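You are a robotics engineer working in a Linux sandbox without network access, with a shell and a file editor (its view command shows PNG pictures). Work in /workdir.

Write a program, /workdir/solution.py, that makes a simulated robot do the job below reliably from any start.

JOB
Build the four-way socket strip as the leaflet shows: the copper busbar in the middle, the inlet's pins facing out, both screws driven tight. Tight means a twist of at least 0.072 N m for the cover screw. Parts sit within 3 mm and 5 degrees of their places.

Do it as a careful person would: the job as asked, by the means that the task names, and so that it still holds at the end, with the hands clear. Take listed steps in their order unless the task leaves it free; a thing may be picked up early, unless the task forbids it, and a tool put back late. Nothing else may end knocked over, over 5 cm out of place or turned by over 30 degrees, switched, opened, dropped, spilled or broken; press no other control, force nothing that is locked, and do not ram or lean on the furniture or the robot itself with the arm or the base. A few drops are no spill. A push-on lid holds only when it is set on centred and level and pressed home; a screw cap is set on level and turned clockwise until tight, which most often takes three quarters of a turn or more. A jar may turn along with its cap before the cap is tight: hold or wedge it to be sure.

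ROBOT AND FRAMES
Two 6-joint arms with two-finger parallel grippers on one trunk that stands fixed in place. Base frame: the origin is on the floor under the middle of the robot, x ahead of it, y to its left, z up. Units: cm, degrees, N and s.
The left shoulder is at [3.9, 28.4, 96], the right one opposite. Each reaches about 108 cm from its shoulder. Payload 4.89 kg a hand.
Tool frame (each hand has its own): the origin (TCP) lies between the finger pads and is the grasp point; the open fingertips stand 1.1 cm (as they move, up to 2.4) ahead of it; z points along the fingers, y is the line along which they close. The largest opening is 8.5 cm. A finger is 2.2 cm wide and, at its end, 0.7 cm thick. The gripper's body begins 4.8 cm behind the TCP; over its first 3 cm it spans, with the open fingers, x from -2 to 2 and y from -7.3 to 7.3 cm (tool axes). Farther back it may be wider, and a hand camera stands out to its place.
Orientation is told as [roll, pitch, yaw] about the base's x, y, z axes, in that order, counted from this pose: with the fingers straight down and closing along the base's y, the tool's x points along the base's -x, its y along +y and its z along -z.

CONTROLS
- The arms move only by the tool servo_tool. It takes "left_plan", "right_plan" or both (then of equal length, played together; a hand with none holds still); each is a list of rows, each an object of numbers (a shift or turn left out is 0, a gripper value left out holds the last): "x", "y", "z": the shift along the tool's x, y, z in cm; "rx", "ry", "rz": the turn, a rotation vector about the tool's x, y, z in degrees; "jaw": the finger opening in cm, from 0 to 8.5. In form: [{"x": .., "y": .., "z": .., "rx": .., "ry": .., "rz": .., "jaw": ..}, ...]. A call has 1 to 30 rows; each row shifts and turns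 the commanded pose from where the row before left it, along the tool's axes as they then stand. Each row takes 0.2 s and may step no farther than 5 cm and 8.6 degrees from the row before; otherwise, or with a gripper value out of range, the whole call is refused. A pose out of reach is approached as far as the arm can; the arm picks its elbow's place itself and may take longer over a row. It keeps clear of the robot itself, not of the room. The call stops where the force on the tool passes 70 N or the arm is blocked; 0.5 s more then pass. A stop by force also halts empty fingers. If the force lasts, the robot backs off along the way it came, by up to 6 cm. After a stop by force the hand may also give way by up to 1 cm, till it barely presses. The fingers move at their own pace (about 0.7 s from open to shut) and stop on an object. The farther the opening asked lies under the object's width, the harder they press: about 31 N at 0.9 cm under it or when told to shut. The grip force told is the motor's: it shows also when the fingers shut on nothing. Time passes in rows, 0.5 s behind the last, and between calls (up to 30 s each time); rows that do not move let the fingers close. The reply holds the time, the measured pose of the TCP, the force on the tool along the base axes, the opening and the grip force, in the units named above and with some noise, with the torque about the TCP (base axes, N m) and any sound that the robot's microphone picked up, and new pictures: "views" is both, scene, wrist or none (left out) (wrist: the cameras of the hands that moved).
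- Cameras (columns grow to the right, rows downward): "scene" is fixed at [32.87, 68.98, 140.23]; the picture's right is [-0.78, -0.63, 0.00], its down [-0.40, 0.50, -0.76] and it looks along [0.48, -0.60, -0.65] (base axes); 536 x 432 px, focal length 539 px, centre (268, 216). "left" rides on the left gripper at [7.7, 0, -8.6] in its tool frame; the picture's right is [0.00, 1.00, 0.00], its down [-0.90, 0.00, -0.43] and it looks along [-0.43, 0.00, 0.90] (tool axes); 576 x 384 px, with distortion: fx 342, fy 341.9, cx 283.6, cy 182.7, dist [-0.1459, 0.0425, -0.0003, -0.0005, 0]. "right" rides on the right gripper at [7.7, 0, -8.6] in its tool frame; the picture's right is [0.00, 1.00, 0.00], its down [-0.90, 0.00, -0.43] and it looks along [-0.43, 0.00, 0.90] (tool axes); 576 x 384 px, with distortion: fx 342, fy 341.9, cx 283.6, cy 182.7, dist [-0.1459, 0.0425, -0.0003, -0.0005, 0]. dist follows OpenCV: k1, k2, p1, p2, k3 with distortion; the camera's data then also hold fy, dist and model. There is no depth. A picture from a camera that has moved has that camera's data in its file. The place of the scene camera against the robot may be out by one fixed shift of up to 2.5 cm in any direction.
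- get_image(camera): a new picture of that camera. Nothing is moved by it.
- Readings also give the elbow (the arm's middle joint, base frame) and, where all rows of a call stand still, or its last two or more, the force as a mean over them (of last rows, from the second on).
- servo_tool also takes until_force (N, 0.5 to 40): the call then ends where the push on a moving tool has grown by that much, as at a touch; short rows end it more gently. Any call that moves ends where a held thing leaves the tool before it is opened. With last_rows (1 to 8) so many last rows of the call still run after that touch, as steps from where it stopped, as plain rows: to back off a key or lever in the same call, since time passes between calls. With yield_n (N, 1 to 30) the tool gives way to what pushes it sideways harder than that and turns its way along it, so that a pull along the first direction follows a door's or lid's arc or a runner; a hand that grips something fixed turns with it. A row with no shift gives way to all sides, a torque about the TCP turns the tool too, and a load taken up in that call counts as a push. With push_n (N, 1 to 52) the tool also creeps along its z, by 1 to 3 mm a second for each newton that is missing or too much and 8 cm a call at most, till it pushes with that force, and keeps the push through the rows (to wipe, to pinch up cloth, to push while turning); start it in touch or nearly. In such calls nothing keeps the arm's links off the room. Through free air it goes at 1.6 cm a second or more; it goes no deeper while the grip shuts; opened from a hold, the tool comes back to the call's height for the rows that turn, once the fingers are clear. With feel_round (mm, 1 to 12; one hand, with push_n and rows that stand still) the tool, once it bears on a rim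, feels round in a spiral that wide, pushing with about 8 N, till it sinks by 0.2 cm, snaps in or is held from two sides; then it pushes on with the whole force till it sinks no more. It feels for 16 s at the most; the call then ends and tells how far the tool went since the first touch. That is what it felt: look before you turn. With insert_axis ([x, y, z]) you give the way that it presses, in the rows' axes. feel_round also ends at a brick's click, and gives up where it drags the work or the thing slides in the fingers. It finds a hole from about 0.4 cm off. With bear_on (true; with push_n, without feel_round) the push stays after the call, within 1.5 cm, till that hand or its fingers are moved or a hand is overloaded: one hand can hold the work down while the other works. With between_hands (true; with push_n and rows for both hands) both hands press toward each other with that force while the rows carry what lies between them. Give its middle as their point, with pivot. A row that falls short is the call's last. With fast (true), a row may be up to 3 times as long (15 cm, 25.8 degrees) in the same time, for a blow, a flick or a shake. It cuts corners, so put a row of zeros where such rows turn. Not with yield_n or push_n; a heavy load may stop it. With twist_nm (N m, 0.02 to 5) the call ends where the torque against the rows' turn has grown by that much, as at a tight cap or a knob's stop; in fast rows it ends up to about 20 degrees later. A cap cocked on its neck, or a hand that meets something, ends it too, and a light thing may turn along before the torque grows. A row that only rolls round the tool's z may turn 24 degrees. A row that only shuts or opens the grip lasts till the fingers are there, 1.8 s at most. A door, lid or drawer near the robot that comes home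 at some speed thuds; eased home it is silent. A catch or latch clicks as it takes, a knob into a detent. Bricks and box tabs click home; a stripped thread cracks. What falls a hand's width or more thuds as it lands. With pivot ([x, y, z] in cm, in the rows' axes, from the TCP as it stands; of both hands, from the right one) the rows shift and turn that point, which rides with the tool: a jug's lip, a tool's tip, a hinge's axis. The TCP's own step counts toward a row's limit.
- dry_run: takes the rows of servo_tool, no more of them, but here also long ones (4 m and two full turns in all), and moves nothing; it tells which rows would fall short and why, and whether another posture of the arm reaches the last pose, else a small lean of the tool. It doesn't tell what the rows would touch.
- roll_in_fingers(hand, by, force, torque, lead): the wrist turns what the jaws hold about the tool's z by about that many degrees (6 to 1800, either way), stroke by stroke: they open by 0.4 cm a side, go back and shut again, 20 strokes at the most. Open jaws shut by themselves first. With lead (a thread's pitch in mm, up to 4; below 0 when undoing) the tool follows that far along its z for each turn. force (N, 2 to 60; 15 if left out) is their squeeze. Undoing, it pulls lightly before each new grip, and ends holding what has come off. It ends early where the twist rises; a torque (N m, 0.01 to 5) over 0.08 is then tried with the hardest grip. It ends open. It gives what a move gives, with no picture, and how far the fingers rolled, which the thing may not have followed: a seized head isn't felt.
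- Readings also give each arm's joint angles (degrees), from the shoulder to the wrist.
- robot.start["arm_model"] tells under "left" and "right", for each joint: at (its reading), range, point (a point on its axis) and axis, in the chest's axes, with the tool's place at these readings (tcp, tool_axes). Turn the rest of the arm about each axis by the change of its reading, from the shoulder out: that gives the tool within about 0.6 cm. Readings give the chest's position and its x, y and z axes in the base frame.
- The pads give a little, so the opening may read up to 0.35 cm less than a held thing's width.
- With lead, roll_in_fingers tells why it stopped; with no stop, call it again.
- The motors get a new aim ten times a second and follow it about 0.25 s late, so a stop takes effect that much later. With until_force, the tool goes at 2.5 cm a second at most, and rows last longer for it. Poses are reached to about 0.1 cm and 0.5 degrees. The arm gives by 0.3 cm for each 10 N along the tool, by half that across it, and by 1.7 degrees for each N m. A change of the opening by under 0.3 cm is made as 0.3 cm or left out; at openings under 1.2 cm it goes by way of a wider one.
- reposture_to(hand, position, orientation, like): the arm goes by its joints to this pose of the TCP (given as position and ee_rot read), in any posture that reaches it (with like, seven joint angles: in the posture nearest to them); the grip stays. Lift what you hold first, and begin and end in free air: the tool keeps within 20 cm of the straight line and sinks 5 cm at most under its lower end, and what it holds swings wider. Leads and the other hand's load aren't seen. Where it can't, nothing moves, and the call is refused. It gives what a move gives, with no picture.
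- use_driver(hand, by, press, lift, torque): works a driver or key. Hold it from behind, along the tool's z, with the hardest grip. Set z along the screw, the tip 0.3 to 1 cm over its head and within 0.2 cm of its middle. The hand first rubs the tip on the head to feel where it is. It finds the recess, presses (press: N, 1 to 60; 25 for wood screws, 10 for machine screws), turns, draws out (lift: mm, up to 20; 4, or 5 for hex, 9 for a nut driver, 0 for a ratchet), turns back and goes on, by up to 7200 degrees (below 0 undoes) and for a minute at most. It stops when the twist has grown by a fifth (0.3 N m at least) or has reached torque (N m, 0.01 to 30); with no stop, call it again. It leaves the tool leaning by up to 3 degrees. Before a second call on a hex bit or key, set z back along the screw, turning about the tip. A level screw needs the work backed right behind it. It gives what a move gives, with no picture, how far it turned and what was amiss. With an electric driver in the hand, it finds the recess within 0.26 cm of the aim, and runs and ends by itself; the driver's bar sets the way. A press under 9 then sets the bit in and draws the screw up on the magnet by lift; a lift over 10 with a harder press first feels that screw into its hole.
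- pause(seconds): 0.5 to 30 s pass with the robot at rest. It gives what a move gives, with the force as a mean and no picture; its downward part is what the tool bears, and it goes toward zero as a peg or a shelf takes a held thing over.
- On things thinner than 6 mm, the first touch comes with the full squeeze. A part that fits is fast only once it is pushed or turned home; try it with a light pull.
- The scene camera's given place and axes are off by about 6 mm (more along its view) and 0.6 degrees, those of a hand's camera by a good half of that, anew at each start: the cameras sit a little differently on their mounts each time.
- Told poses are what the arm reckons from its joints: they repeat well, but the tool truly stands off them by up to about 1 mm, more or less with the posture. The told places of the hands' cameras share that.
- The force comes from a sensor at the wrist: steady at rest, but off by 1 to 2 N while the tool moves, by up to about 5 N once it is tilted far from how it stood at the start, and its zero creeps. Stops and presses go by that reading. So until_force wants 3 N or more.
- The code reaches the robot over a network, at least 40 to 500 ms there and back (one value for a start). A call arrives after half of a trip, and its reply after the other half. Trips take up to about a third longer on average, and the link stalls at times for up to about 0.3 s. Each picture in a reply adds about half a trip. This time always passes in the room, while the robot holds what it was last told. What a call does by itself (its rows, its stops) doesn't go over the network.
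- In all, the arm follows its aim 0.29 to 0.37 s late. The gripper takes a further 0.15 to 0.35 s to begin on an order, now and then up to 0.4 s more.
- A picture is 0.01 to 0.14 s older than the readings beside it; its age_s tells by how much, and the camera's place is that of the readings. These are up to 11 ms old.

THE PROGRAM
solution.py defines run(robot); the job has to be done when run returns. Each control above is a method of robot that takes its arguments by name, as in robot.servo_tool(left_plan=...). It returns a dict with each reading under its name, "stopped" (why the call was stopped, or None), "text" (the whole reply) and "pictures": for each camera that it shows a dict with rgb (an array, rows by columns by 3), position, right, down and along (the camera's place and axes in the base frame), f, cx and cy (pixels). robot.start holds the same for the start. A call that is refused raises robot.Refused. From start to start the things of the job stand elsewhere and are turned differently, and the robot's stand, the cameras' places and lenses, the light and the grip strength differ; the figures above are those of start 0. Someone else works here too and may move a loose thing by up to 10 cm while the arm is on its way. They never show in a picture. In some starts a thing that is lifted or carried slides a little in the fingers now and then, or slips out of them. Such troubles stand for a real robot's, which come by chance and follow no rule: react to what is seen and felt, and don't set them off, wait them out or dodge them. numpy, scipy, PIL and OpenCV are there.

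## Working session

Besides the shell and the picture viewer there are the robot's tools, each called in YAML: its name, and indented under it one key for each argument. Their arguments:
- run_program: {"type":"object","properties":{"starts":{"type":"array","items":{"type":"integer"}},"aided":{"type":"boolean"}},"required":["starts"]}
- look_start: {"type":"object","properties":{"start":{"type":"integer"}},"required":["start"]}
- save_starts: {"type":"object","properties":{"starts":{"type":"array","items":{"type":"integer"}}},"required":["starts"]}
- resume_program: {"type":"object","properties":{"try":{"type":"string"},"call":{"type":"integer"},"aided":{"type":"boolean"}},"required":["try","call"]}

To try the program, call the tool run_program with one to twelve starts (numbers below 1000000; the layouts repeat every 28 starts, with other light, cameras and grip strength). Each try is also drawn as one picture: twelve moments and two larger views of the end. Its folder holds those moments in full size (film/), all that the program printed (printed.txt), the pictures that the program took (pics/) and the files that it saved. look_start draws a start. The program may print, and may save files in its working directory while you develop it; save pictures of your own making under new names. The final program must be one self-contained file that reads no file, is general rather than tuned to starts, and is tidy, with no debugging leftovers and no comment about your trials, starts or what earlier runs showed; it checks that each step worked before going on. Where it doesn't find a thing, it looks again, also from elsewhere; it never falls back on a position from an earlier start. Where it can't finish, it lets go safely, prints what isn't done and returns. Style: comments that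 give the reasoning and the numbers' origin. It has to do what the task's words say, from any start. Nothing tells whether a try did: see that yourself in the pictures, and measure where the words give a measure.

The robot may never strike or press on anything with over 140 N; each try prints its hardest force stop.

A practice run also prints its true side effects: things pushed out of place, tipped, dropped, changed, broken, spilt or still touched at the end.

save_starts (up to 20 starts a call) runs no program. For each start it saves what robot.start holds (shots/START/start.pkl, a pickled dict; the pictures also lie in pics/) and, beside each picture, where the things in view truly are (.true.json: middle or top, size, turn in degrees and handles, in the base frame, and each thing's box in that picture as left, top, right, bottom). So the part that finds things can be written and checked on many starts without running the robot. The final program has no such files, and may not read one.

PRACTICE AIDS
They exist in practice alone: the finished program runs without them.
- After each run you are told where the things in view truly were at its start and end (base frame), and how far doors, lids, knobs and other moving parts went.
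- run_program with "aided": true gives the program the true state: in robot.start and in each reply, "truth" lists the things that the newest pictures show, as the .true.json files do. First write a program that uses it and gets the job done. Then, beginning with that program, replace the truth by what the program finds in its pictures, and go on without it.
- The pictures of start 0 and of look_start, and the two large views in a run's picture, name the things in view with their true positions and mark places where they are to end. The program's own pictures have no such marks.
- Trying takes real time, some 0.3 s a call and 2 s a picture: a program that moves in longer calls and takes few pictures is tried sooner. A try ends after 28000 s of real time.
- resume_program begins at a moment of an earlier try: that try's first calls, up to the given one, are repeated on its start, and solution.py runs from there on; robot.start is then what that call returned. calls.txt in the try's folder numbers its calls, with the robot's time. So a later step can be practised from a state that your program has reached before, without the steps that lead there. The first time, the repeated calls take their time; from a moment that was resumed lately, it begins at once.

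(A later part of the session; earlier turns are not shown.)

```bash
cd /workdir; cat src/90_job.py
```

```text
# ---------------------------------------------------------------------------------------------
# The job
# ---------------------------------------------------------------------------------------------

# Seats in the base. Within a step of the leaflet, the parts that need the fingers beside them
# go in before their neighbours.
BUSBAR_SEATS = [(4.8, -1.4), (4.8, 1.4), (4.8, 0)]  # brass, brass, copper
SMALL_SEATS = {SURGE_BLOCK: (-12.2, 1.3), CUTOUT: (-12.2, -1.3), LENS: (-6.2, -1.7), INLET: (-15, 0), ROCKER: (-9.2, 0)}
# A screw is taken from the mat and held upright by one grasp, so the hand leans at both ends.
SCREW_TILTS = (60, 55)
SCREW_ENTRY = 0.8  # how deep it goes before the leaning fingertips meet the cover
THREAD_START = 0.75  # how much deeper its thread begins
# Places around a hole that leave no gap if the hole takes a tip within 1 of its middle. A grasp errs most along x.
PECKS = sorted(np.vstack([disc(2.8, corners=6)[:, ::-1], disc(5.4, corners=12)]), key=lambda at: length(at * (1, 1.3)))
# For the slender things: within what distance their hole takes the tip, how far it then sinks at least,
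# and what push (N) they bear on the rim without folding over in the fingers.
SLENDER = {SCREW: (0.1, 0.5, 4), DRIVER: (0.2, 0.2, 6)}
TIGHT = 0.13  # N m: well over the 0.072 asked for, and half of what turns the whole strip on the mat


def righted(tool, screw, share=1.0):
    """A leaning tool's pose after that share of a swing to upright, about the head of a screw."""
    return turned(tool, -share * yaw_and_tilt(tool)[1] * tool[:3, 1], apply(screw, SCREW_HEAD * UP))


class Seat(NamedTuple):
    holder: Thing
    local: np.ndarray  # the part's pose in its holder
    depth: float  # how much higher the part stands when it bears on the rim

    @property
    def pose(self):
        return self.holder.pose @ self.local

    def turned_like(self, part, T):
        """This seat in the one of the part's equivalent turns that is nearest to T."""
        return self._replace(local=min(part.kind.alike(self.local),
                                       key=lambda local: length(rotvec(inverse(T) @ self.holder.pose @ local))))

    def holds(self, part):
        """Is the part here, with no corner of it left up on the rim?"""
        misses = [apply(part.pose, part.kind.hull) - apply(T, part.kind.hull) for T in part.kind.alike(self.pose)]
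        play, sunk = (1, 1.5) if part.kind in SLENDER else (0.5, 0.5)  # a screw may be on its thread, or driven
        return any(length(miss[:, :2]).max() < play and -sunk < miss[:, 2].min() and miss[:, 2].max() < 0.6 * self.depth
                   for miss in misses)


class Assembly(Worker):
    def __init__(self, robot):
        super().__init__(robot)
        self.base, self.cover, self.driver, self.block = (self.bench.all(kind)[0]
                                                          for kind in (BASE, COVER, DRIVER, DRIVER_BLOCK))
        self.driving_hand = None
        stock = self.bench.all
        self.driven = dict.fromkeys(stock(SCREW), 0)  # degrees
        busbars, inserts = zip(stock(BRASS) + stock(COPPER), BUSBAR_SEATS), zip(stock(INSERT), ((x, 0) for x in SOCKETS))
        self.seats = {  # in the leaflet's order
            **{part: Seat(self.base, pose((*place, POCKET_FLOOR)), 0.7) for part, place in [*busbars, *inserts]},
            **{part: Seat(insert, pose((0, 0, RECESS_FLOOR)), 0.3) for part, insert in zip(stock(SHUTTER), stock(INSERT))},
            **{stock(kind)[0]: Seat(self.base, pose((*place, POCKET_FLOOR)), 0.7) for kind, place in SMALL_SEATS.items()}}

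    def survey(self):
        """Finds everything, and the error of each hand's camera from views of the base."""
        views = self.overview()
        self.bench.map_room(views)
        self.bench.take_stock(views)
        if self.base.lost:
            self.search_bench()
        self.bench.map_room(views)
        for hand in self.hands[::-1]:
            point = min((apply(self.base.pose, (x, 0, 1)) for x in (-8, 0, 8)), key=lambda p: length(p - hand.shoulder))
            close = self.look_round(point, 6, 21, [hand])
            T, agreement = calibrate(hand, BASE, self.base.pose, close)
            self.note("calibrated", hand.name, agreement, hand.mount, T)  # DEV
            views += close
        for thing in self.bench.stock:
            thing.lose()
        self.bench.take_stock(views)
        self.note("missing", [thing.kind.name for thing in self.bench.lost])  # DEV
        self.search_bench()
        self.bench.map_room(views)
        self.driving_hand = min(self.hands, key=lambda hand: length(hand.shoulder - self.block.middle))

    def aim_at(self, part, seat):
        """Measures the held part and what takes it in one picture, so that the arm's errors cancel."""
        view = part.holder.look()
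        self.measure_held(part, view)
        return self.confirm(seat.holder.root, [view])

    def push_in(self, part, seat):
        """Lowers the held part into its seat, and lets go."""
        hand, over = part.holder, seat.depth + 4

        def goal(height):
            return hand.within_reach(raised(seat.pose @ inverse(part.local), height))

        for _ in range(3):
            if part.kind is COVER:  # it has the parts to clear, and is held aside since it would hide the base
                over = STRIP_TOP + HEADROOM
                self.travel(hand, hand.within_reach(shifted(goal(over), 6.5 * seat.pose[:3, 1] * np.sign(-seat.pose[0, 1]))))
            else:
                self.travel(hand, goal(over))
            if not self.aim_at(part, seat):
                continue
            if not hand.reaches(seat.pose @ inverse(part.local), 0.6):
                break
            hand.go(goal(over))
            hand.descend(goal(seat.depth + 1.6), goal(seat.depth + 0.6))
            if part.kind is not COVER and not self.aim_at(part, seat):
                continue
            hand.settle(goal(seat.depth + 0.6), part.kind.radius)
            self.note("settled", inverse(goal(seat.depth + 0.6)) @ hand.pose)  # DEV
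            if self.feel_in(part, seat):
                if part.kind is SCREW:
                    self.onto_thread(part, seat)
                return self.let_go(part, seat.pose)
            hand.rise(2)
        raise Setback(f"the {part.kind.name} does not go into its seat")

    def feel_in(self, part, seat):
        """Takes the held part down from right over its seat, and tells whether it has gone home."""
        hand, depth, goal = part.holder, seat.depth, seat.pose @ inverse(part.local)
        capture, entry, press = SLENDER.get(part.kind, (0, 0, 12))

        def gap():
            return hand.pose[2, 3] - goal[2, 3]

        def is_home():  # the screwdriver drops the rest of the way
            return gap() < (1 if part.kind is DRIVER else 0.6 * min(depth, 0.5))

        hand.touch(raised(goal, -0.8), press)
        self.note("touch gap", gap(), inverse(goal) @ hand.pose, hand.force)  # DEV
        if part.kind in SLENDER:  # it is lifted from place to place, since rubbing would fold it over as well
            for at in itertools.takewhile(lambda _: gap() > depth - entry, PECKS):
                beside = shifted(goal, flat(0, 0, 0, yaw_and_tilt(goal)[0])[:3, :2] @ at * capture)
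                hand.go(raised(hand.pose, 1.6), raised(beside, depth + 1.4), raised(beside, depth + 0.5), step=0.6)
                hand.touch(raised(beside, -0.8), press)
                self.note("peck", at, flat(0, 0, 0, -yaw_and_tilt(hand.pose)[0])[:3, :3] @ (hand.pose - goal)[:3, 3])  # DEV
            if gap() > depth - entry:
                return False
        if not is_home():
            hand.play([hand.pose] * 3, push_n=10, feel_round=3, insert_axis=[*map(float, -hand.pose[2, :3])])
            hand.touch(raised(hand.pose, -depth - 0.8), press)
            self.note("felt", gap(), inverse(goal) @ hand.pose, hand.force)  # DEV
        return is_home()

    def onto_thread(self, screw, seat):
        """Rights the hand, so that its fingertips clear the cover, and lowers the screw onto its thread.

        The head has to slip round in the pads. The screw sinks during the swing, and so presses the
        strip onto the mat instead of dragging it along.
        """
        hand = screw.holder

        def gap():
            return (apply(screw.pose, SCREW_HEAD * UP) - apply(seat.pose, SCREW_HEAD * UP))[2] + THREAD_START

        sink = gap() + 0.15
        hand.play([raised(righted(hand.pose, screw.pose, share), -sink * min(1, 1.25 * share))
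                   for share in [*np.linspace(0, 1, 16)[1:], 1]])
        self.note("swung", sink, gap(), hand.force)  # DEV
        hand.touch(raised(hand.pose, -1), 5, 0.1)
        self.note("on thread", gap(), hand.force)  # DEV
        if gap() > 0.3:  # let go that high, it can spring out and jolt the parts
            raise Setback("the screw binds in its hole")

    def sits(self, part, seat, views):
        """Measures from these views how the part has come to sit, and tells whether that is as it should."""
        if part.kind is SCREW:  # on its thread, its head is 0.45 cm above the cover, and may lean 0.2 cm aside
            head, plain = find_head(raised(seat.pose, SCREW_ENTRY), views)
            self.note("head", head, plain)  # DEV
            return plain > 0.6 and length(head[:2]) < 0.35

        def misplaced(T):
            return apply(T, part.kind.hull) - apply(seat.pose, part.kind.hull)

        shape, others = self.bench.shape_of(part), self.bench.others(part)
        fits = [fit(shape, seat.pose, views, ANY_POSE, others, doubt) for doubt in (0, 0.7)]
        T, quality = max(fits, key=lambda found: found[1] - 0.15 * min(1, length(misplaced(found[0])).max()))
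        if part.kind is COVER and quality > 0.4 and np.abs(misplaced(T)[:, 2]).max() < 0.25:
            self.base.put(flat(*T[:2, 3], BENCH_TOP, yaw_of(T)))  # it is down all round, so the hidden base went with it
        part.put(right_way_round(part.kind, T, views, others) if part.kind is INLET else T)
        self.note("inspect", part.kind.name, quality, inverse(seat.pose) @ T, seat.holds(part), *[f[1] for f in fits])  # DEV
        return quality > (0.25 if part.kind is DRIVER else 0.3) and seat.holds(part)

    def inspect(self, part, seat):
        views = self.look_round(part.middle, 3, 18 + part.kind.radius / 3)
        if part.kind is not COVER:
            self.confirm(seat.holder.root, views)
        if not self.sits(part, seat, views):
            part.lose()
            raise Setback(f"the {part.kind.name} does not sit as it should")
        part.put(seat.pose, seat.holder)

    def fit_part(self, part, seat, tilts=UPRIGHT):
        def allows(hand, there, goal):
            """With a screw, the hand has to swing upright along the strip; across it, it would tip the strip."""
            return part.kind is not SCREW or (abs(there[:3, 1] @ self.base.pose[:3, 0]) < 0.55
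                                              and hand.reaches(righted(there, goal)))

        def plan():
            return plan_grasp(self.bench, self.hands, part, part.kind.alike(seat.pose), tilts,
                              tightest=0, tilt_cost=0.02, allows=allows)

        if part.holder is not seat.holder:
            grasp = None if seat.holds(part) else self.fetch(part, plan, self.hands)
            seat = seat.turned_like(part, grasp.goal if grasp else part.pose)
            if grasp:
                self.push_in(part, seat)
            self.inspect(part, seat)

    def check_parts(self):
        """Looks the parts over once more, and refits any that later work has jolted out of its seat."""
        views = [view for x in (-11, 0, 9) for view in self.look_round(apply(self.base.pose, (x, 0, 2)), 2, 21)]
        self.confirm(self.base, views)
        for part, seat in self.seats.items():
            if part.holder is seat.holder and part.kind not in (COPPER, BRASS):  # the inserts hold those down
                seat = seat.turned_like(part, part.pose)
                if self.sits(part, seat, views):
                    part.put(seat.pose, seat.holder)
                else:
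                    part.lose()
        self.find_lost()
        for part, seat in self.seats.items():
            self.fit_part(part, seat)

    def place_base(self):
        """Shifts the base, if need be, so that the screwdriver's hand reaches both screws upright."""
        def beyond_reach(points):
            return np.maximum(length(points - self.driving_hand.shoulder[:2]).max(-1) - 88, 0)

        for _ in range(4):
            if beyond_reach(apply(self.base.pose, [(x, 0, 0) for x in SCREW_HOLES])[:, :2]) < 1:
                return
            places = self.bench.free_places(self.base, np.eye(4), yaw_of(self.base.pose) + SLIGHT_TURNS, beyond_reach)
            if not self.move(self.base, [T for merit, T in places if merit > places[0][0] - 0.3]):
                break
        raise Setback("there is no place for the base within the screwdriver's reach")

    def fit_cover(self):
        cover, seat = self.cover, Seat(self.base, pose((0, 0, COVER_SEAT)), 0.5)
        if not seat.holds(cover):
            if apply(cover.pose, COVER.hull)[:, 2].max() > BENCH_TOP + 3.5 and cover.pose[2, 2] > 0.7:  # it is on askew
                self.fetch(cover, lambda: plan_grasp(self.bench, self.hands, cover, [raised(cover.pose, 8)]), self.hands)
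                self.put_aside(cover)
            self.place_base()
            self.check_parts()
        self.fit_part(cover, seat)

    def drive(self, screw, seat):
        driver, hand = self.driver, self.driving_hand

        def plan():
            return plan_grasp(self.bench, [hand], driver, DRIVER.alike(raised(driver.pose, 5)), (0,))

        def goal(height):
            """The tool's pose with the tip that high over the cover, and the wrist in the middle of its range."""
            tip = raised(seat.pose, SCREW_ENTRY + height)
            return min((tip @ flat(0, 0, 0, yaw) @ inverse(driver.local) for yaw in range(0, 360, 15)),
                       key=lambda T: abs(hand.posture(T)[1]))

        def tip_height():
            return driver.pose[2, 3] - BENCH_TOP - STRIP_TOP

        self.fit_part(screw, seat, SCREW_TILTS)
        if driver.holder is not hand:
            self.put_driver_back()
            self.fetch(driver, plan, [hand])
        for _ in range(3):  # aiming anew also finds out whether the screwdriver has slid in the fingers
            self.travel(hand, goal(4))
            if not self.aim_at(driver, seat):
                continue
            hand.descend(goal(2))
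            hand.touch(goal(0), 4, 0.1)
            self.note("head touched", tip_height())  # DEV
            start = goal(tip_height() + 0.7)
            hand.go(raised(start, 1), start, step=0.5)
            hand.settle(start, 10)
            # It must also be down: after its six turns, or with the tip level with the cover, not 0.5 cm higher.
            tight = self.turn_till_tight(hand, screw) and (self.driven[screw] > 5.5 * 360 or tip_height() < 0.3)
            hand.rise(3)
            if tight:
                return
        screw.put(screw.pose)  # to be looked at anew
        raise Setback("the screw does not come tight")

    def turn_till_tight(self, hand, screw):
        """Tells whether the screw has come to resist with the full twist from the very start of a call."""
        for _ in range(8):  # a call makes about two turns
            reply = hand.call("use_driver", hand=hand.name, by=3600, press=10, lift=4, torque=TIGHT)
            self.note("drove", reply["turned"], self.driver.pose[2, 3] - BENCH_TOP - STRIP_TOP, hand.opening)  # DEV
            self.driven[screw] += reply["turned"]
            if hand.opening < 1:
                raise Setback("the screwdriver has slipped out of the fingers")
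            grown = "twist" in (reply["stopped"] or "")
            if reply["stopped"] and (not grown or reply["turned"] < 12):
                return grown
        return False

    def put_driver_back(self):
        seat = Seat(self.block, pose((0, 0, BLOCK_FLOOR)), BLOCK_TOP - BLOCK_FLOOR)
        hand = self.driver.holder
        if isinstance(hand, Hand):
            local = min((seat.local @ flat(0, 0, 0, yaw) for yaw in range(0, 360, 15)),
                        key=lambda T: abs(hand.posture(self.block.pose @ T @ inverse(self.driver.local))[1]))
            seat = seat._replace(local=local)
            self.push_in(self.driver, seat)
            self.inspect(self.driver, seat)
        elif not self.driver.holder:
            self.fit_part(self.driver, seat, (45, 55, -45, -55))

    def tidy_up(self):
        self.put_driver_back()
        block, home = self.block, self.block.first_taken_at
        for _ in range(3):
            if home is None or length((block.pose - home)[:2, 3]) < 2.5:
                return
            # It is square, and was never turned by as much as an eighth of a turn.
            yaw = yaw_of(block.pose) + wrap(yaw_of(home) - yaw_of(block.pose), 90)
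            self.move(block, [flat(*home[:3, 3] - short * X, yaw + turn) for turn in (0, -10, 10) for short in (0, 1.5)])
        raise Setback("the screwdriver's block cannot be put back")

    def steps(self):
        """What is to be done and how, in the leaflet's order."""
        screws = [(screw, Seat(self.base, pose((x, 0, STRIP_TOP - SCREW_ENTRY)), SCREW_ENTRY))
                  for screw, x in zip(self.bench.all(SCREW), SCREW_HOLES)]
        return [("finding the parts", self.survey),
                *((f"fitting the {part.kind.name}", functools.partial(self.fit_part, part, seat))
                  for part, seat in self.seats.items()),
                ("fitting the cover", self.fit_cover),
                *(("setting a screw in", functools.partial(self.fit_part, *screw, SCREW_TILTS)) for screw in screws),
                *(("driving a screw", functools.partial(self.drive, *screw)) for screw in screws),
                ("putting the screwdriver back", self.tidy_up)]

    def free_hands(self):
        """Backs out of whatever went wrong and puts down what the hands still hold."""
        for hand in self.hands:
            if hand.is_out and hand.pose[2, 3] < BENCH_TOP + 25:
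                hand.rise(5)
            for thing in [thing for thing in self.bench.stock if thing.holder is hand]:
                hand.set_jaw(0)
                if hand.opening > 0.08 and thing is self.driver:
                    with contextlib.suppress(Setback):
                        self.put_driver_back()
                    if thing.holder is not hand:
                        continue
                    hand.rise(5)
                    hand.set_jaw(0)
                if hand.opening > 0.08:
                    self.put_aside(thing)
                thing.lose()

    def attempt(self, step):
        """Carries a step out, with a few fresh starts. Returns the last setback if it never worked."""
        last, self.vain_searches = None, 0
        for _ in range(15):
            try:
                if last:
                    self.free_hands()
                    self.find_lost()
                step()
                return None
            except (Setback, ValueError) as setback:  # the latter comes of pictures that show no edge to fit
                self.note("SETBACK", setback if isinstance(setback, Setback) else __import__("traceback").format_exc())  # DEV
                last = setback
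                if self.vain_searches > 2:
                    break
        return last

    def work(self):
        steps = self.steps()
        for number, (_, step) in enumerate(steps):
            setback = self.attempt(step)
            if setback:
                print(f"Giving up, since {setback}. Not done: {', '.join(name for name, _ in steps[number:])}.")
                break
        for finish in [self.free_hands] + [functools.partial(self.travel, hand, hand.park) for hand in self.hands]:
            try:
                finish()
            except Setback as setback:
                print(f"The hands are not clear, since {setback}.")


def run(robot):
    Assembly(robot).work()
```

```bash
cd /workdir; cat src/60_bench.py
```

```text
# ---------------------------------------------------------------------------------------------
# The bench and what is known to be on it
# ---------------------------------------------------------------------------------------------

BENCH_TOP = 74.0
ROOM = np.array([[40.0, 130.0], [-90.0, 90.0]])  # the part of the floor plan that is mapped
WORK_AREA = np.array([[50.0, 116.0], [-75.0, 65.0]])  # all that the arms reach of the bench, and a little more
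CELL = 0.1
STRAYING = 10  # how far someone else may move a thing
STOCK = ([BASE, COVER, RACK, DRIVER_BLOCK, SCREW_BLOCK, DRIVER, COPPER, BRASS, BRASS] + 4 * [INSERT] + 4 * [SHUTTER]
         + [ROCKER, INLET, CUTOUT, SURGE_BLOCK, LENS, SCREW, SCREW])
LOADED = (BASE, DRIVER_BLOCK)  # things stand loose in these, so they are rather slid than lifted


class Thing:
    """A thing whose pose follows its holder: a hand, another thing or None. It is lost until seen."""

    def __init__(self, kind):
        self.kind, self.holder, self.local, self.lost = kind, None, np.eye(4), True
        self.first_taken_at = None
        self.missed_with = []  # tool poses at which it escaped the jaws

    def put(self, T, holder=None):
        self.holder, self.local, self.lost = holder, inverse(holder.pose) @ T if holder else T, False

    def lose(self):
        self.put(self.pose)
        self.lost = True

    @property
    def pose(self):
        return self.holder.pose @ self.local if self.holder else self.local

    @property
    def middle(self):
        return apply(self.pose, self.kind.middle)

    @property
    def root(self):
        """The thing at the bottom of the stack that this one is part of."""
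        return self.holder.root if isinstance(self.holder, Thing) else self

    def rides_on(self, holder):
        return self.holder is holder or isinstance(self.holder, Thing) and self.holder.rides_on(holder)


def cells_of(points):
    """Index of the map's cells under these points."""
    return tuple(np.clip(np.round((points[..., k] - low) / CELL).astype(int), 0, round((high - low) / CELL) - 1)
                 for k, (low, high) in enumerate(ROOM))


def round_kernel(radius, cell=CELL):
    size = 2 * round(radius / cell) + 1
    return cv2.getStructuringElement(cv2.MORPH_ELLIPSE, (size, size))


def clash(kind, T, other):
    """Would a thing of that kind at T take up the same room as the other one? Pockets don't count."""
    def inside(a, at_a, b, at_b):
        core = 0.8 * a.points[::5] + 0.2 * a.middle
        return b.contains(apply(inverse(at_b) @ at_a, np.vstack([core, 0.5 * (core + a.middle)]))).mean() > 0.15
    pair = {kind, other.kind}
    if T[2, 3] > BENCH_TOP + 0.2 and (pair & {BASE, RACK, DRIVER_BLOCK, COVER} or pair == {INSERT, SHUTTER}):
        return False
    return inside(kind, T, other.kind, other.pose) or inside(other.kind, other.pose, kind, T)


class Obstacles:
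    """The height of everything on the bench, widened by margins."""

    UNDER_LINK = np.c_[np.vstack([disc(12), disc(6, corners=10), (0, 0)]), np.full(31, -6)]  # the arm is 12 cm thick

    def __init__(self, heights):
        self.heights, self.widened = heights, {}

    def clear_of(self, points, margin, gap):
        if margin not in self.widened:
            self.widened[margin] = cv2.dilate(self.heights, round_kernel(margin))
        return (points[:, 2] > self.widened[margin][cells_of(points)] + gap).all()

    def admit(self, hand, T, opening, margin, gap):
        """Is there room for the hand at T, and for its arm?"""
        return (self.clear_of(apply(T, hand_points(round(opening, 1))), margin, gap)
                and self.clear_of((hand.links(T)[:, None] + self.UNDER_LINK).reshape(-1, 3), 0.75, 1))


class Bench:
    def __init__(self):
        self.stock = [Thing(kind) for kind in STOCK]
        self.on_mat = np.ones(np.round(np.ptp(ROOM, axis=1) / CELL).astype(int), bool)
        self.clutter = np.full(self.on_mat.shape, BENCH_TOP - 0.2, np.float32)  # fingertips may graze the mat

    @property
    def things(self):
        return [thing for thing in self.stock if not thing.root.lost]

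    @property
    def lost(self):
        return [thing for thing in self.stock if thing.lost]

    def all(self, kind):
        return [thing for thing in self.stock if thing.kind is kind]

    def carried_by(self, holder):
        """The things that move with a hand or a thing, the thing itself included."""
        return [thing for thing in self.stock if thing is holder or thing.rides_on(holder)]

    def others(self, *but):
        """Kind and pose of the things, but for these and what they carry."""
        left_out = [thing for holder in but for thing in self.carried_by(holder)]
        return [(thing.kind, thing.pose) for thing in self.things if thing not in left_out]

    def shape_of(self, thing):
        """A thing's shape together with what stands in it."""
        parts = [(part.kind, inverse(thing.pose) @ part.pose) for part in self.stock
                 if part.rides_on(thing) and part.kind is not SCREW]
        return assembled(thing.kind, tuple((kind, *np.round([*T[:3, 3], yaw_of(T)], 2)) for kind, T in parts))

    def floor(self, points):
        """The bench's height at these points, and NaN beside it."""
        return np.where(self.on_mat[cells_of(points)], BENCH_TOP, np.nan)

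    def map_room(self, views):
        """Maps how far the mat goes, and what stands on it besides the known things (leaflet, bins)."""
        cell = 0.5
        grid = grid_over(ROOM, cell)
        signs = paint_signs(views, np.dstack([grid, np.full(grid.shape[:2], BENCH_TOP)]), [PAINT_NUMBER["mat"]], ())
        mat = cv2.morphologyEx(np.uint8(np.fmax.reduce(signs) > 0.5), cv2.MORPH_OPEN, round_kernel(1, cell))
        outline = cv2.fillConvexPoly(np.zeros_like(mat), cv2.convexHull(cv2.findNonZero(mat)), 1)
        known = cv2.dilate(self.heights(bare=True), round_kernel(1.5))[cells_of(grid)] > BENCH_TOP
        unknown = np.uint8((mat == 0) & ~known & (np.cumsum(outline, axis=0) > 0))
        unknown = cv2.morphologyEx(unknown, cv2.MORPH_OPEN, round_kernel(3, cell))
        # Only a thing's foot shows where it stands. It is taken to rise from there as steeply as
        # the leaflet does, the tallest of them.
        rise = np.zeros(mat.shape, np.float32)
        for row in range(1, len(rise)):
            rise[row] = unknown[row] * np.minimum(rise[row - 1] + 3 * cell, 28)
        inner = cv2.erode(outline, round_kernel(1, cell), borderValue=0)
        size = self.on_mat.shape[::-1]
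        self.on_mat = cv2.resize(inner, size, interpolation=cv2.INTER_NEAREST) > 0
        self.clutter = BENCH_TOP - 0.2 + cv2.resize(rise, size, interpolation=cv2.INTER_NEAREST)

    def heights(self, but=(), bare=False):
        """The map of the known things; unless `bare`, also of the clutter and of where lost things may be."""
        heights = np.zeros_like(self.clutter)
        prisms = [apply(T, corners) for kind, T in self.others(*but) for corners in kind.corners]
        for thing in () if bare else self.lost:
            around = (apply(thing.pose, thing.kind.hull)[:, None, :2] + disc(2 * STRAYING)).reshape(-1, 2)
            prisms.append(np.c_[around, np.full(len(around), BENCH_TOP + 4.5)])
        for corners in sorted(prisms, key=lambda corners: corners[:, 2].max()):
            outline = np.round((corners[:, :2] - ROOM[:, 0])[:, ::-1] * 16 / CELL).astype(np.int32)
            cv2.fillConvexPoly(heights, cv2.convexHull(outline), float(corners[:, 2].max()), shift=4)
        return heights if bare else np.maximum(heights, self.clutter)

    def obstacles(self, *but):
        return Obstacles(self.heights(but))

    def room_around(self, *but):
        """For each cell, the distance to the nearest thing or to the mat's edge."""
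        free = np.uint8(self.on_mat & (self.heights(but) <= BENCH_TOP))
        return cv2.distanceTransform(free, cv2.DIST_L2, 5) * CELL

    def free_places(self, thing, rest, yaws, cost, enough=3.5):
        """For each yaw the most open place for a thing, allowing for `cost` of its outline's points.

        Gives (merit, pose), best first. Room counts up to `enough`; upright fingers can use 3.5 cm.
        """
        grid, room = grid_over(WORK_AREA, 1.0), self.room_around(thing)
        half = np.ptp(apply(rest, thing.kind.hull), axis=0)[:2] / 2
        footprint = np.array([*itertools.product(*(np.linspace(-h, h, 2 + int(h)) for h in half))])
        places = []
        for yaw in yaws:
            points = grid[:, :, None] + footprint @ flat(0, 0, 0, yaw)[:2, :2].T
            free = room[cells_of(points)].min(2)
            merit = np.where(free > 1.1, np.minimum(free, enough) - cost(points), -np.inf)
            merit -= 0.02 * length(grid - thing.middle[:2])
            if thing.kind in LOADED:
                start = apply(thing.pose, np.c_[footprint, np.zeros(len(footprint))])[:, :2]
                way = [room[cells_of(start + share * (points - start))].min(2) for share in np.arange(0.2, 1, 0.2)]
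                merit -= 4 * (np.min(way, axis=0) < 1)
            best = np.unravel_index(np.argmax(merit), merit.shape)
            if np.isfinite(merit[best]):
                places.append((merit[best], flat(*grid[best], BENCH_TOP, yaw) @ rest))
        return sorted(places, key=lambda place: -place[0])

    def review(self, views):
        """Gives up as lost what these views should show plainly but don't."""
        for thing in [thing for thing in self.things if not thing.holder]:
            shape = self.shape_of(thing)
            others = self.others(thing) + [(lost.kind, lost.pose) for lost in self.lost]  # those may be lying on it
            near = [view for view in views
                    if length(view.camera[:3, 3] - thing.middle) < 35 and view.shows(thing.middle[None], others)[0]]
            if len(near) > 1 and fit(shape, thing.pose, near, ON_BENCH, others, 0.5)[1] < 0.15:
                thing.lose()

    def take_stock(self, views, area=WORK_AREA, least=0.27, fallen=False):
        """Seeks the lost things in these views; `fallen` ones also tipped over or on top of others.

        Large things come first, so that they are no longer mistaken for small ones.
        """
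        for kind in dict.fromkeys(thing.kind for thing in self.lost):
            self._accept(kind, self._in_holder(kind, views), 0.2 if kind is DRIVER else 0.45)
            lost = [thing for thing in self.all(kind) if thing.lost]
            if lost:
                shape, others = self.shape_of(lost[0]), self.others()
                fits = search(shape, kind.rests[:None if fallen else 1], views, area, self.floor, others, len(lost) + 5)
                if fallen:  # a freer fit is always a little better, hence the handicap
                    best = [T for _, T in sorted(fits, key=lambda found: -found[0])[:3]]
                    fits += [(quality - 0.08, T) for quality, T in self._on_others(shape, lost, best, views, area)]
                # The leaflet has long white edges and grey drawings, so more is asked of the cover and the base.
                white = PAINT_NUMBER["white"] in shape.paints
                self._accept(kind, fits, 0.6 if white else 0.45 if kind is BASE else least)

    def _on_others(self, shape, lost, guesses, views, area):
        """Fits in any pose: on or against other things, where the lost things were last, and near the guesses."""
        others, tops = self.others(), cv2.dilate(self.heights(bare=True), round_kernel(0.4))
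        tops = np.where(cv2.dilate(tops, round_kernel(1.5)) > 0, np.maximum(tops, BENCH_TOP), np.nan)
        fits = search(shape, lost[0].kind.rests, views, area, lambda points: tops[cells_of(points)], others, 3, ANY_POSE)
        for guess, doubt in itertools.product([thing.pose for thing in lost] + guesses, (0, 0.7)):
            T, quality = fit(shape, guess, views, ANY_POSE, others, doubt)
            fits.append((quality * judge(shape, T, views, others), T))
        return fits

    def is_supported(self, kind, T):
        """Would it neither float nor be sunk in the bench at T?"""
        points = apply(T, kind.points)
        gaps = points[:, 2] - np.maximum(cv2.dilate(self.heights(bare=True), round_kernel(0.4))[cells_of(points)], BENCH_TOP)
        return points[:, 2].min() > BENCH_TOP - 0.3 and gaps.min() < 0.4

    def _accept(self, kind, fits, least):
        """Gives the lost things of that kind the best of these places at which they can be."""
        # Where the jaws have shut on nothing before, it is likely a look-alike.
        misses = np.array([tool[:2, 3] for thing in self.all(kind) for tool in thing.missed_with]).reshape(-1, 2)
        fits = [(quality - min(0.08 * np.sum(length(misses - T[:2, 3]) < 4), 0.24), T) for quality, T in fits]
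        for quality, T in sorted(fits, key=lambda found: -found[0]):
            thing = next((thing for thing in self.all(kind) if thing.lost), None)
            if (thing and quality > least and self.is_supported(kind, T)
                    and not any(clash(kind, T, other) for other in self.things)):
                thing.put(T, self.all(DRIVER_BLOCK)[0] if kind is DRIVER and T[2, 2] > 0.9 else None)
                thing.quality = quality  # DEV

    def _in_holder(self, kind, views):
        """Fits of the screwdriver in its block, or of a busbar in the rack."""
        def tried(shape, T):
            return max((fit(shape, T, views, ON_BENCH, self.others(), doubt)[::-1] for doubt in (0, 0.6)),
                       key=lambda found: found[0])

        fits = []
        for holder in self.things:
            if kind is DRIVER and holder.kind is DRIVER_BLOCK:
                fits += [tried(DRIVER, holder.pose @ flat(0, 0, BLOCK_FLOOR, yaw)) for yaw in (0, 20, 40)]
            if kind in (COPPER, BRASS) and holder.kind is RACK:
                for y in RACK_GROOVES:
                    metals = {metal: tried(metal, holder.pose @ pose((0, y, POCKET_FLOOR))) for metal in (COPPER, BRASS)}
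                    fits += [metals[kind]] * (metals[kind] is max(metals.values(), key=lambda found: found[0]))
        return fits
```

```bash
cd /workdir; cat src/50_hands.py
```

```text
# ---------------------------------------------------------------------------------------------
# The hands
# ---------------------------------------------------------------------------------------------


class Setback(Exception):
    """A step went wrong; looking again and trying anew may mend it."""


def tool_pose(point, yaw, tilt=0.0):
    """Fingers that close level, leaning about that line; a positive tilt lifts the camera."""
    return flat(*point, yaw) @ pose(turn=(0, tilt, 0)) @ FINGERS_DOWN


def yaw_and_tilt(T):
    return math.degrees(math.atan2(-T[0, 1], T[1, 1])), math.degrees(math.atan2(T[2, 0], -T[2, 2]))


def hand_boxes(opening):
    """The whole hand in its tool frame: fingers, body, housing, the box on that, and the camera."""
    return finger_boxes(opening) + [(oblong(4, 14.8), -9.5, -4.7), (oblong(8, 8), -20, -9.5),
                                    (oblong(2.6, 4, -4.3), -11.8, -8), (oblong(4, 4.6, 8), -11.3, -8)]


@functools.cache
def hand_points(opening):
    """Points all over the hand's skin, closer together toward the fingertips."""
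    points = []
    for outline, back, front in hand_boxes(opening):
        spacing = 0.3 if front > 0 else 0.6 if front > -4 else 1.2
        (x0, y0), (x1, y1) = outline.min(0), outline.max(0)
        lines = [np.linspace(a, b, 2 + int((b - a) / spacing)) for a, b in ((x0, x1), (y0, y1), (back, front))]
        block = np.stack(np.meshgrid(*lines, indexing="ij"), -1)
        skin = np.ones(block.shape[:3], bool)
        skin[1:-1, 1:-1, 1:-1] = False
        points.append(block[skin])
    return np.vstack(points)


class Hand:
    """One arm with its gripper and camera. Link lengths and the wrist's range are the arm model's."""

    UPPER_ARM, FOREARM = 42.5, 39.2
    ROLL_LIMIT = 170  # the last joint turns 175 degrees either way

    def __init__(self, robot, name):
        self.robot, self.name, self.side = robot, name, 1 if name == "left" else -1
        self.shoulder = np.array([6.0, 42.0 * self.side, 96.0])
        self.park = tool_pose((42, 48 * self.side, 106), 0)
        self.pads = np.eye(4)  # in the tool's frame: where they last gripped, with the axes that were level then
        self.note(robot.start)
        camera = robot.start["pictures"][name]
        self.mount = inverse(self.pose) @ framed(camera["right"], camera["down"], camera["along"], camera["position"])

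    def note(self, reply):
        self.pose = pose(reply[f"{self.name}_position"])
        self.pose[:3, :3] = Rotation.from_euler("xyz", reply[f"{self.name}_ee_rot"], degrees=True).as_matrix()
        self.pose = self.pose @ FINGERS_DOWN
        self.opening = reply[f"{self.name}_grip_width"]
        self.force = np.array(reply[f"{self.name}_force"])
        return reply

    def call(self, control, **arguments):
        try:
            return self.note(getattr(self.robot, control)(**arguments))
        except self.robot.Refused as refusal:
            raise Setback(str(refusal)) from refusal

    @property
    def is_out(self):
        return length(self.pose[:3, 3] - self.park[:3, 3]) > 5

    def posture(self, T):
        """For a tool pose: how much farther the arm could stretch, the last joint's angle, and the
        middles of the wrist's three joints."""
        last = T[:3, 3] - 24.2 * T[:3, 2]
        out = (last - self.shoulder)[:2]
        bearing = math.atan2(out[1], out[0]) + self.side * math.asin(min(1, 13.4 / length(out)))
        normal = np.array([-math.sin(bearing), math.cos(bearing), 0])  # of the plane in which the arm bends
        (x, y, z), (nx, ny, _) = T[:3, 2], normal
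        axis = unit((-z * ny, z * nx, x * ny - y * nx))  # at right angles to the tool's z and to that normal
        middle = last - 10 * axis
        first = middle + 13.4 * self.side * normal
        roll = math.degrees(math.atan2(axis @ T[:3, 1], -axis @ T[:3, 0]))
        return self.UPPER_ARM + self.FOREARM - length(first - self.shoulder), roll, np.array([last, middle, first])

    def links(self, T):
        """For a tool pose: points along the middle of the wrist and of the forearm, with the elbow up."""
        last, middle, first = self.posture(T)[2]
        back, span = unit(self.shoulder - first), length(self.shoulder - first)
        along = min(self.FOREARM, (self.FOREARM ** 2 + span ** 2 - self.UPPER_ARM ** 2) / (2 * span))
        elbow = first + along * back + math.sqrt(max(0, self.FOREARM ** 2 - along ** 2)) * unit(UP - back[2] * back)
        return np.vstack([last, np.linspace(middle, first, 3), np.linspace(first, elbow, 7)[1:]])

    def reaches(self, T, spare=0.8):
        slack, roll, _ = self.posture(T)
        return spare < slack < 55 and abs(roll) < self.ROLL_LIMIT - 3 * spare

    def can_work_at(self, T):
        """Is it in reach, with the jaws level and the wrist well above the bench?"""
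        return abs(T[2, 1]) < 0.3 and abs(yaw_and_tilt(T)[1]) < 62 and self.reaches(T)

    def within_reach(self, T):
        """T, drawn level toward the shoulder as far as need be."""
        for _ in range(4):
            T = shifted(T, max(0, 0.6 - self.posture(T)[0]) * unit((self.shoulder - T[:3, 3]) * (1, 1, 0)))
        return T

    def play(self, poses, jaw=None, views="none", **options):
        """Goes through the poses. Only a touch that was asked for may stop it."""
        for first in range(0, len(poses), 30):
            chunk = poses[first:first + 30]
            steps = [inverse(a) @ b for a, b in zip([self.pose] + chunk, chunk)]
            rows = [dict(zip(("x", "y", "z", "rx", "ry", "rz"), map(float, np.r_[step[:3, 3], rotvec(step)])))
                    for step in steps]
            if jaw is not None and first == 0:
                rows[0]["jaw"] = float(np.clip(jaw, 0, 8.5))
            reply = self.call("servo_tool", **{f"{self.name}_plan": rows}, views=views, **options)
            if reply["stopped"]:
                if not options or "left the tool" in reply["stopped"]:
                    raise Setback(reply["stopped"])
                break
        return reply

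    def go(self, *goals, step=2.0, **options):
        """Goes in straight lines; the last row stands still, so that the pose is read at rest."""
        poses = [self.pose]
        for goal in goals:
            way = inverse(poses[-1]) @ goal
            count = max(1, math.ceil(length(way[:3, 3]) / step), math.ceil(length(rotvec(way)) / 8))
            poses += on_the_way(poses[-1], goal, count)
        return self.play(poses[1:] + poses[-1:], **options)

    def touch(self, goal, force=5.0, step=0.08):
        """Goes toward the goal until something resists, and tells whether something did."""
        return bool(self.go(goal, step=step, until_force=force)["stopped"])

    def lower(self, goal, beyond, step=0.1):
        """Goes down to the goal and a little beyond, slowly at the end, unless something resists."""
        return self.touch(raised(goal, 1.0), 8, 0.5) or self.touch(raised(goal, -beyond), 5, step)

    def descend(self, *goals):
        """Goes down a way that should be free, and backs off if it is not."""
        if self.go(*goals, step=0.5, until_force=8)["stopped"]:
            self.rise(2)
            raise Setback("the hand met something on its way down")

    def rise(self, by):
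        self.go(raised(self.pose, 0.6 * by), self.within_reach(raised(self.pose, by)), step=0.9)

    def settle(self, goal, radius):
        """Brings the tool over the goal to within 0.3 mm, and points `radius` from it nearly as well.

        The joints stick on short moves, so every correction comes down afresh from 1 cm above,
        and since each arrival scatters, later corrections are averaged with the earlier ones.
        """
        for trial in range(1, 6):
            shift, turn = goal[:3, 3] - self.pose[:3, 3], rotvec(goal @ inverse(self.pose))
            if length(shift[:2]) < 0.03 and abs(shift[2]) < 0.2 and length(turn) < min(0.35, 3 / radius):
                return
            share = 1 / max(1, trial - 1)
            target = shifted(turned(self.pose, turn * share, self.pose[:3, 3]), shift * share)
            self.descend(raised(target, 1), target)

    def set_jaw(self, opening):
        self.play([self.pose], jaw=opening)

    def grip(self):
        self.set_jaw(0)
        self.pads = pose((0, 0, tip_reach(self.opening) - 0.5), (0, yaw_and_tilt(self.pose)[1], 0))

    def back_off(self, by):
        self.go(self.pose @ pose((0, 0, -by)))

    def look(self):
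        return View(self.play([self.pose], views="wrist")["pictures"][self.name], self)
```

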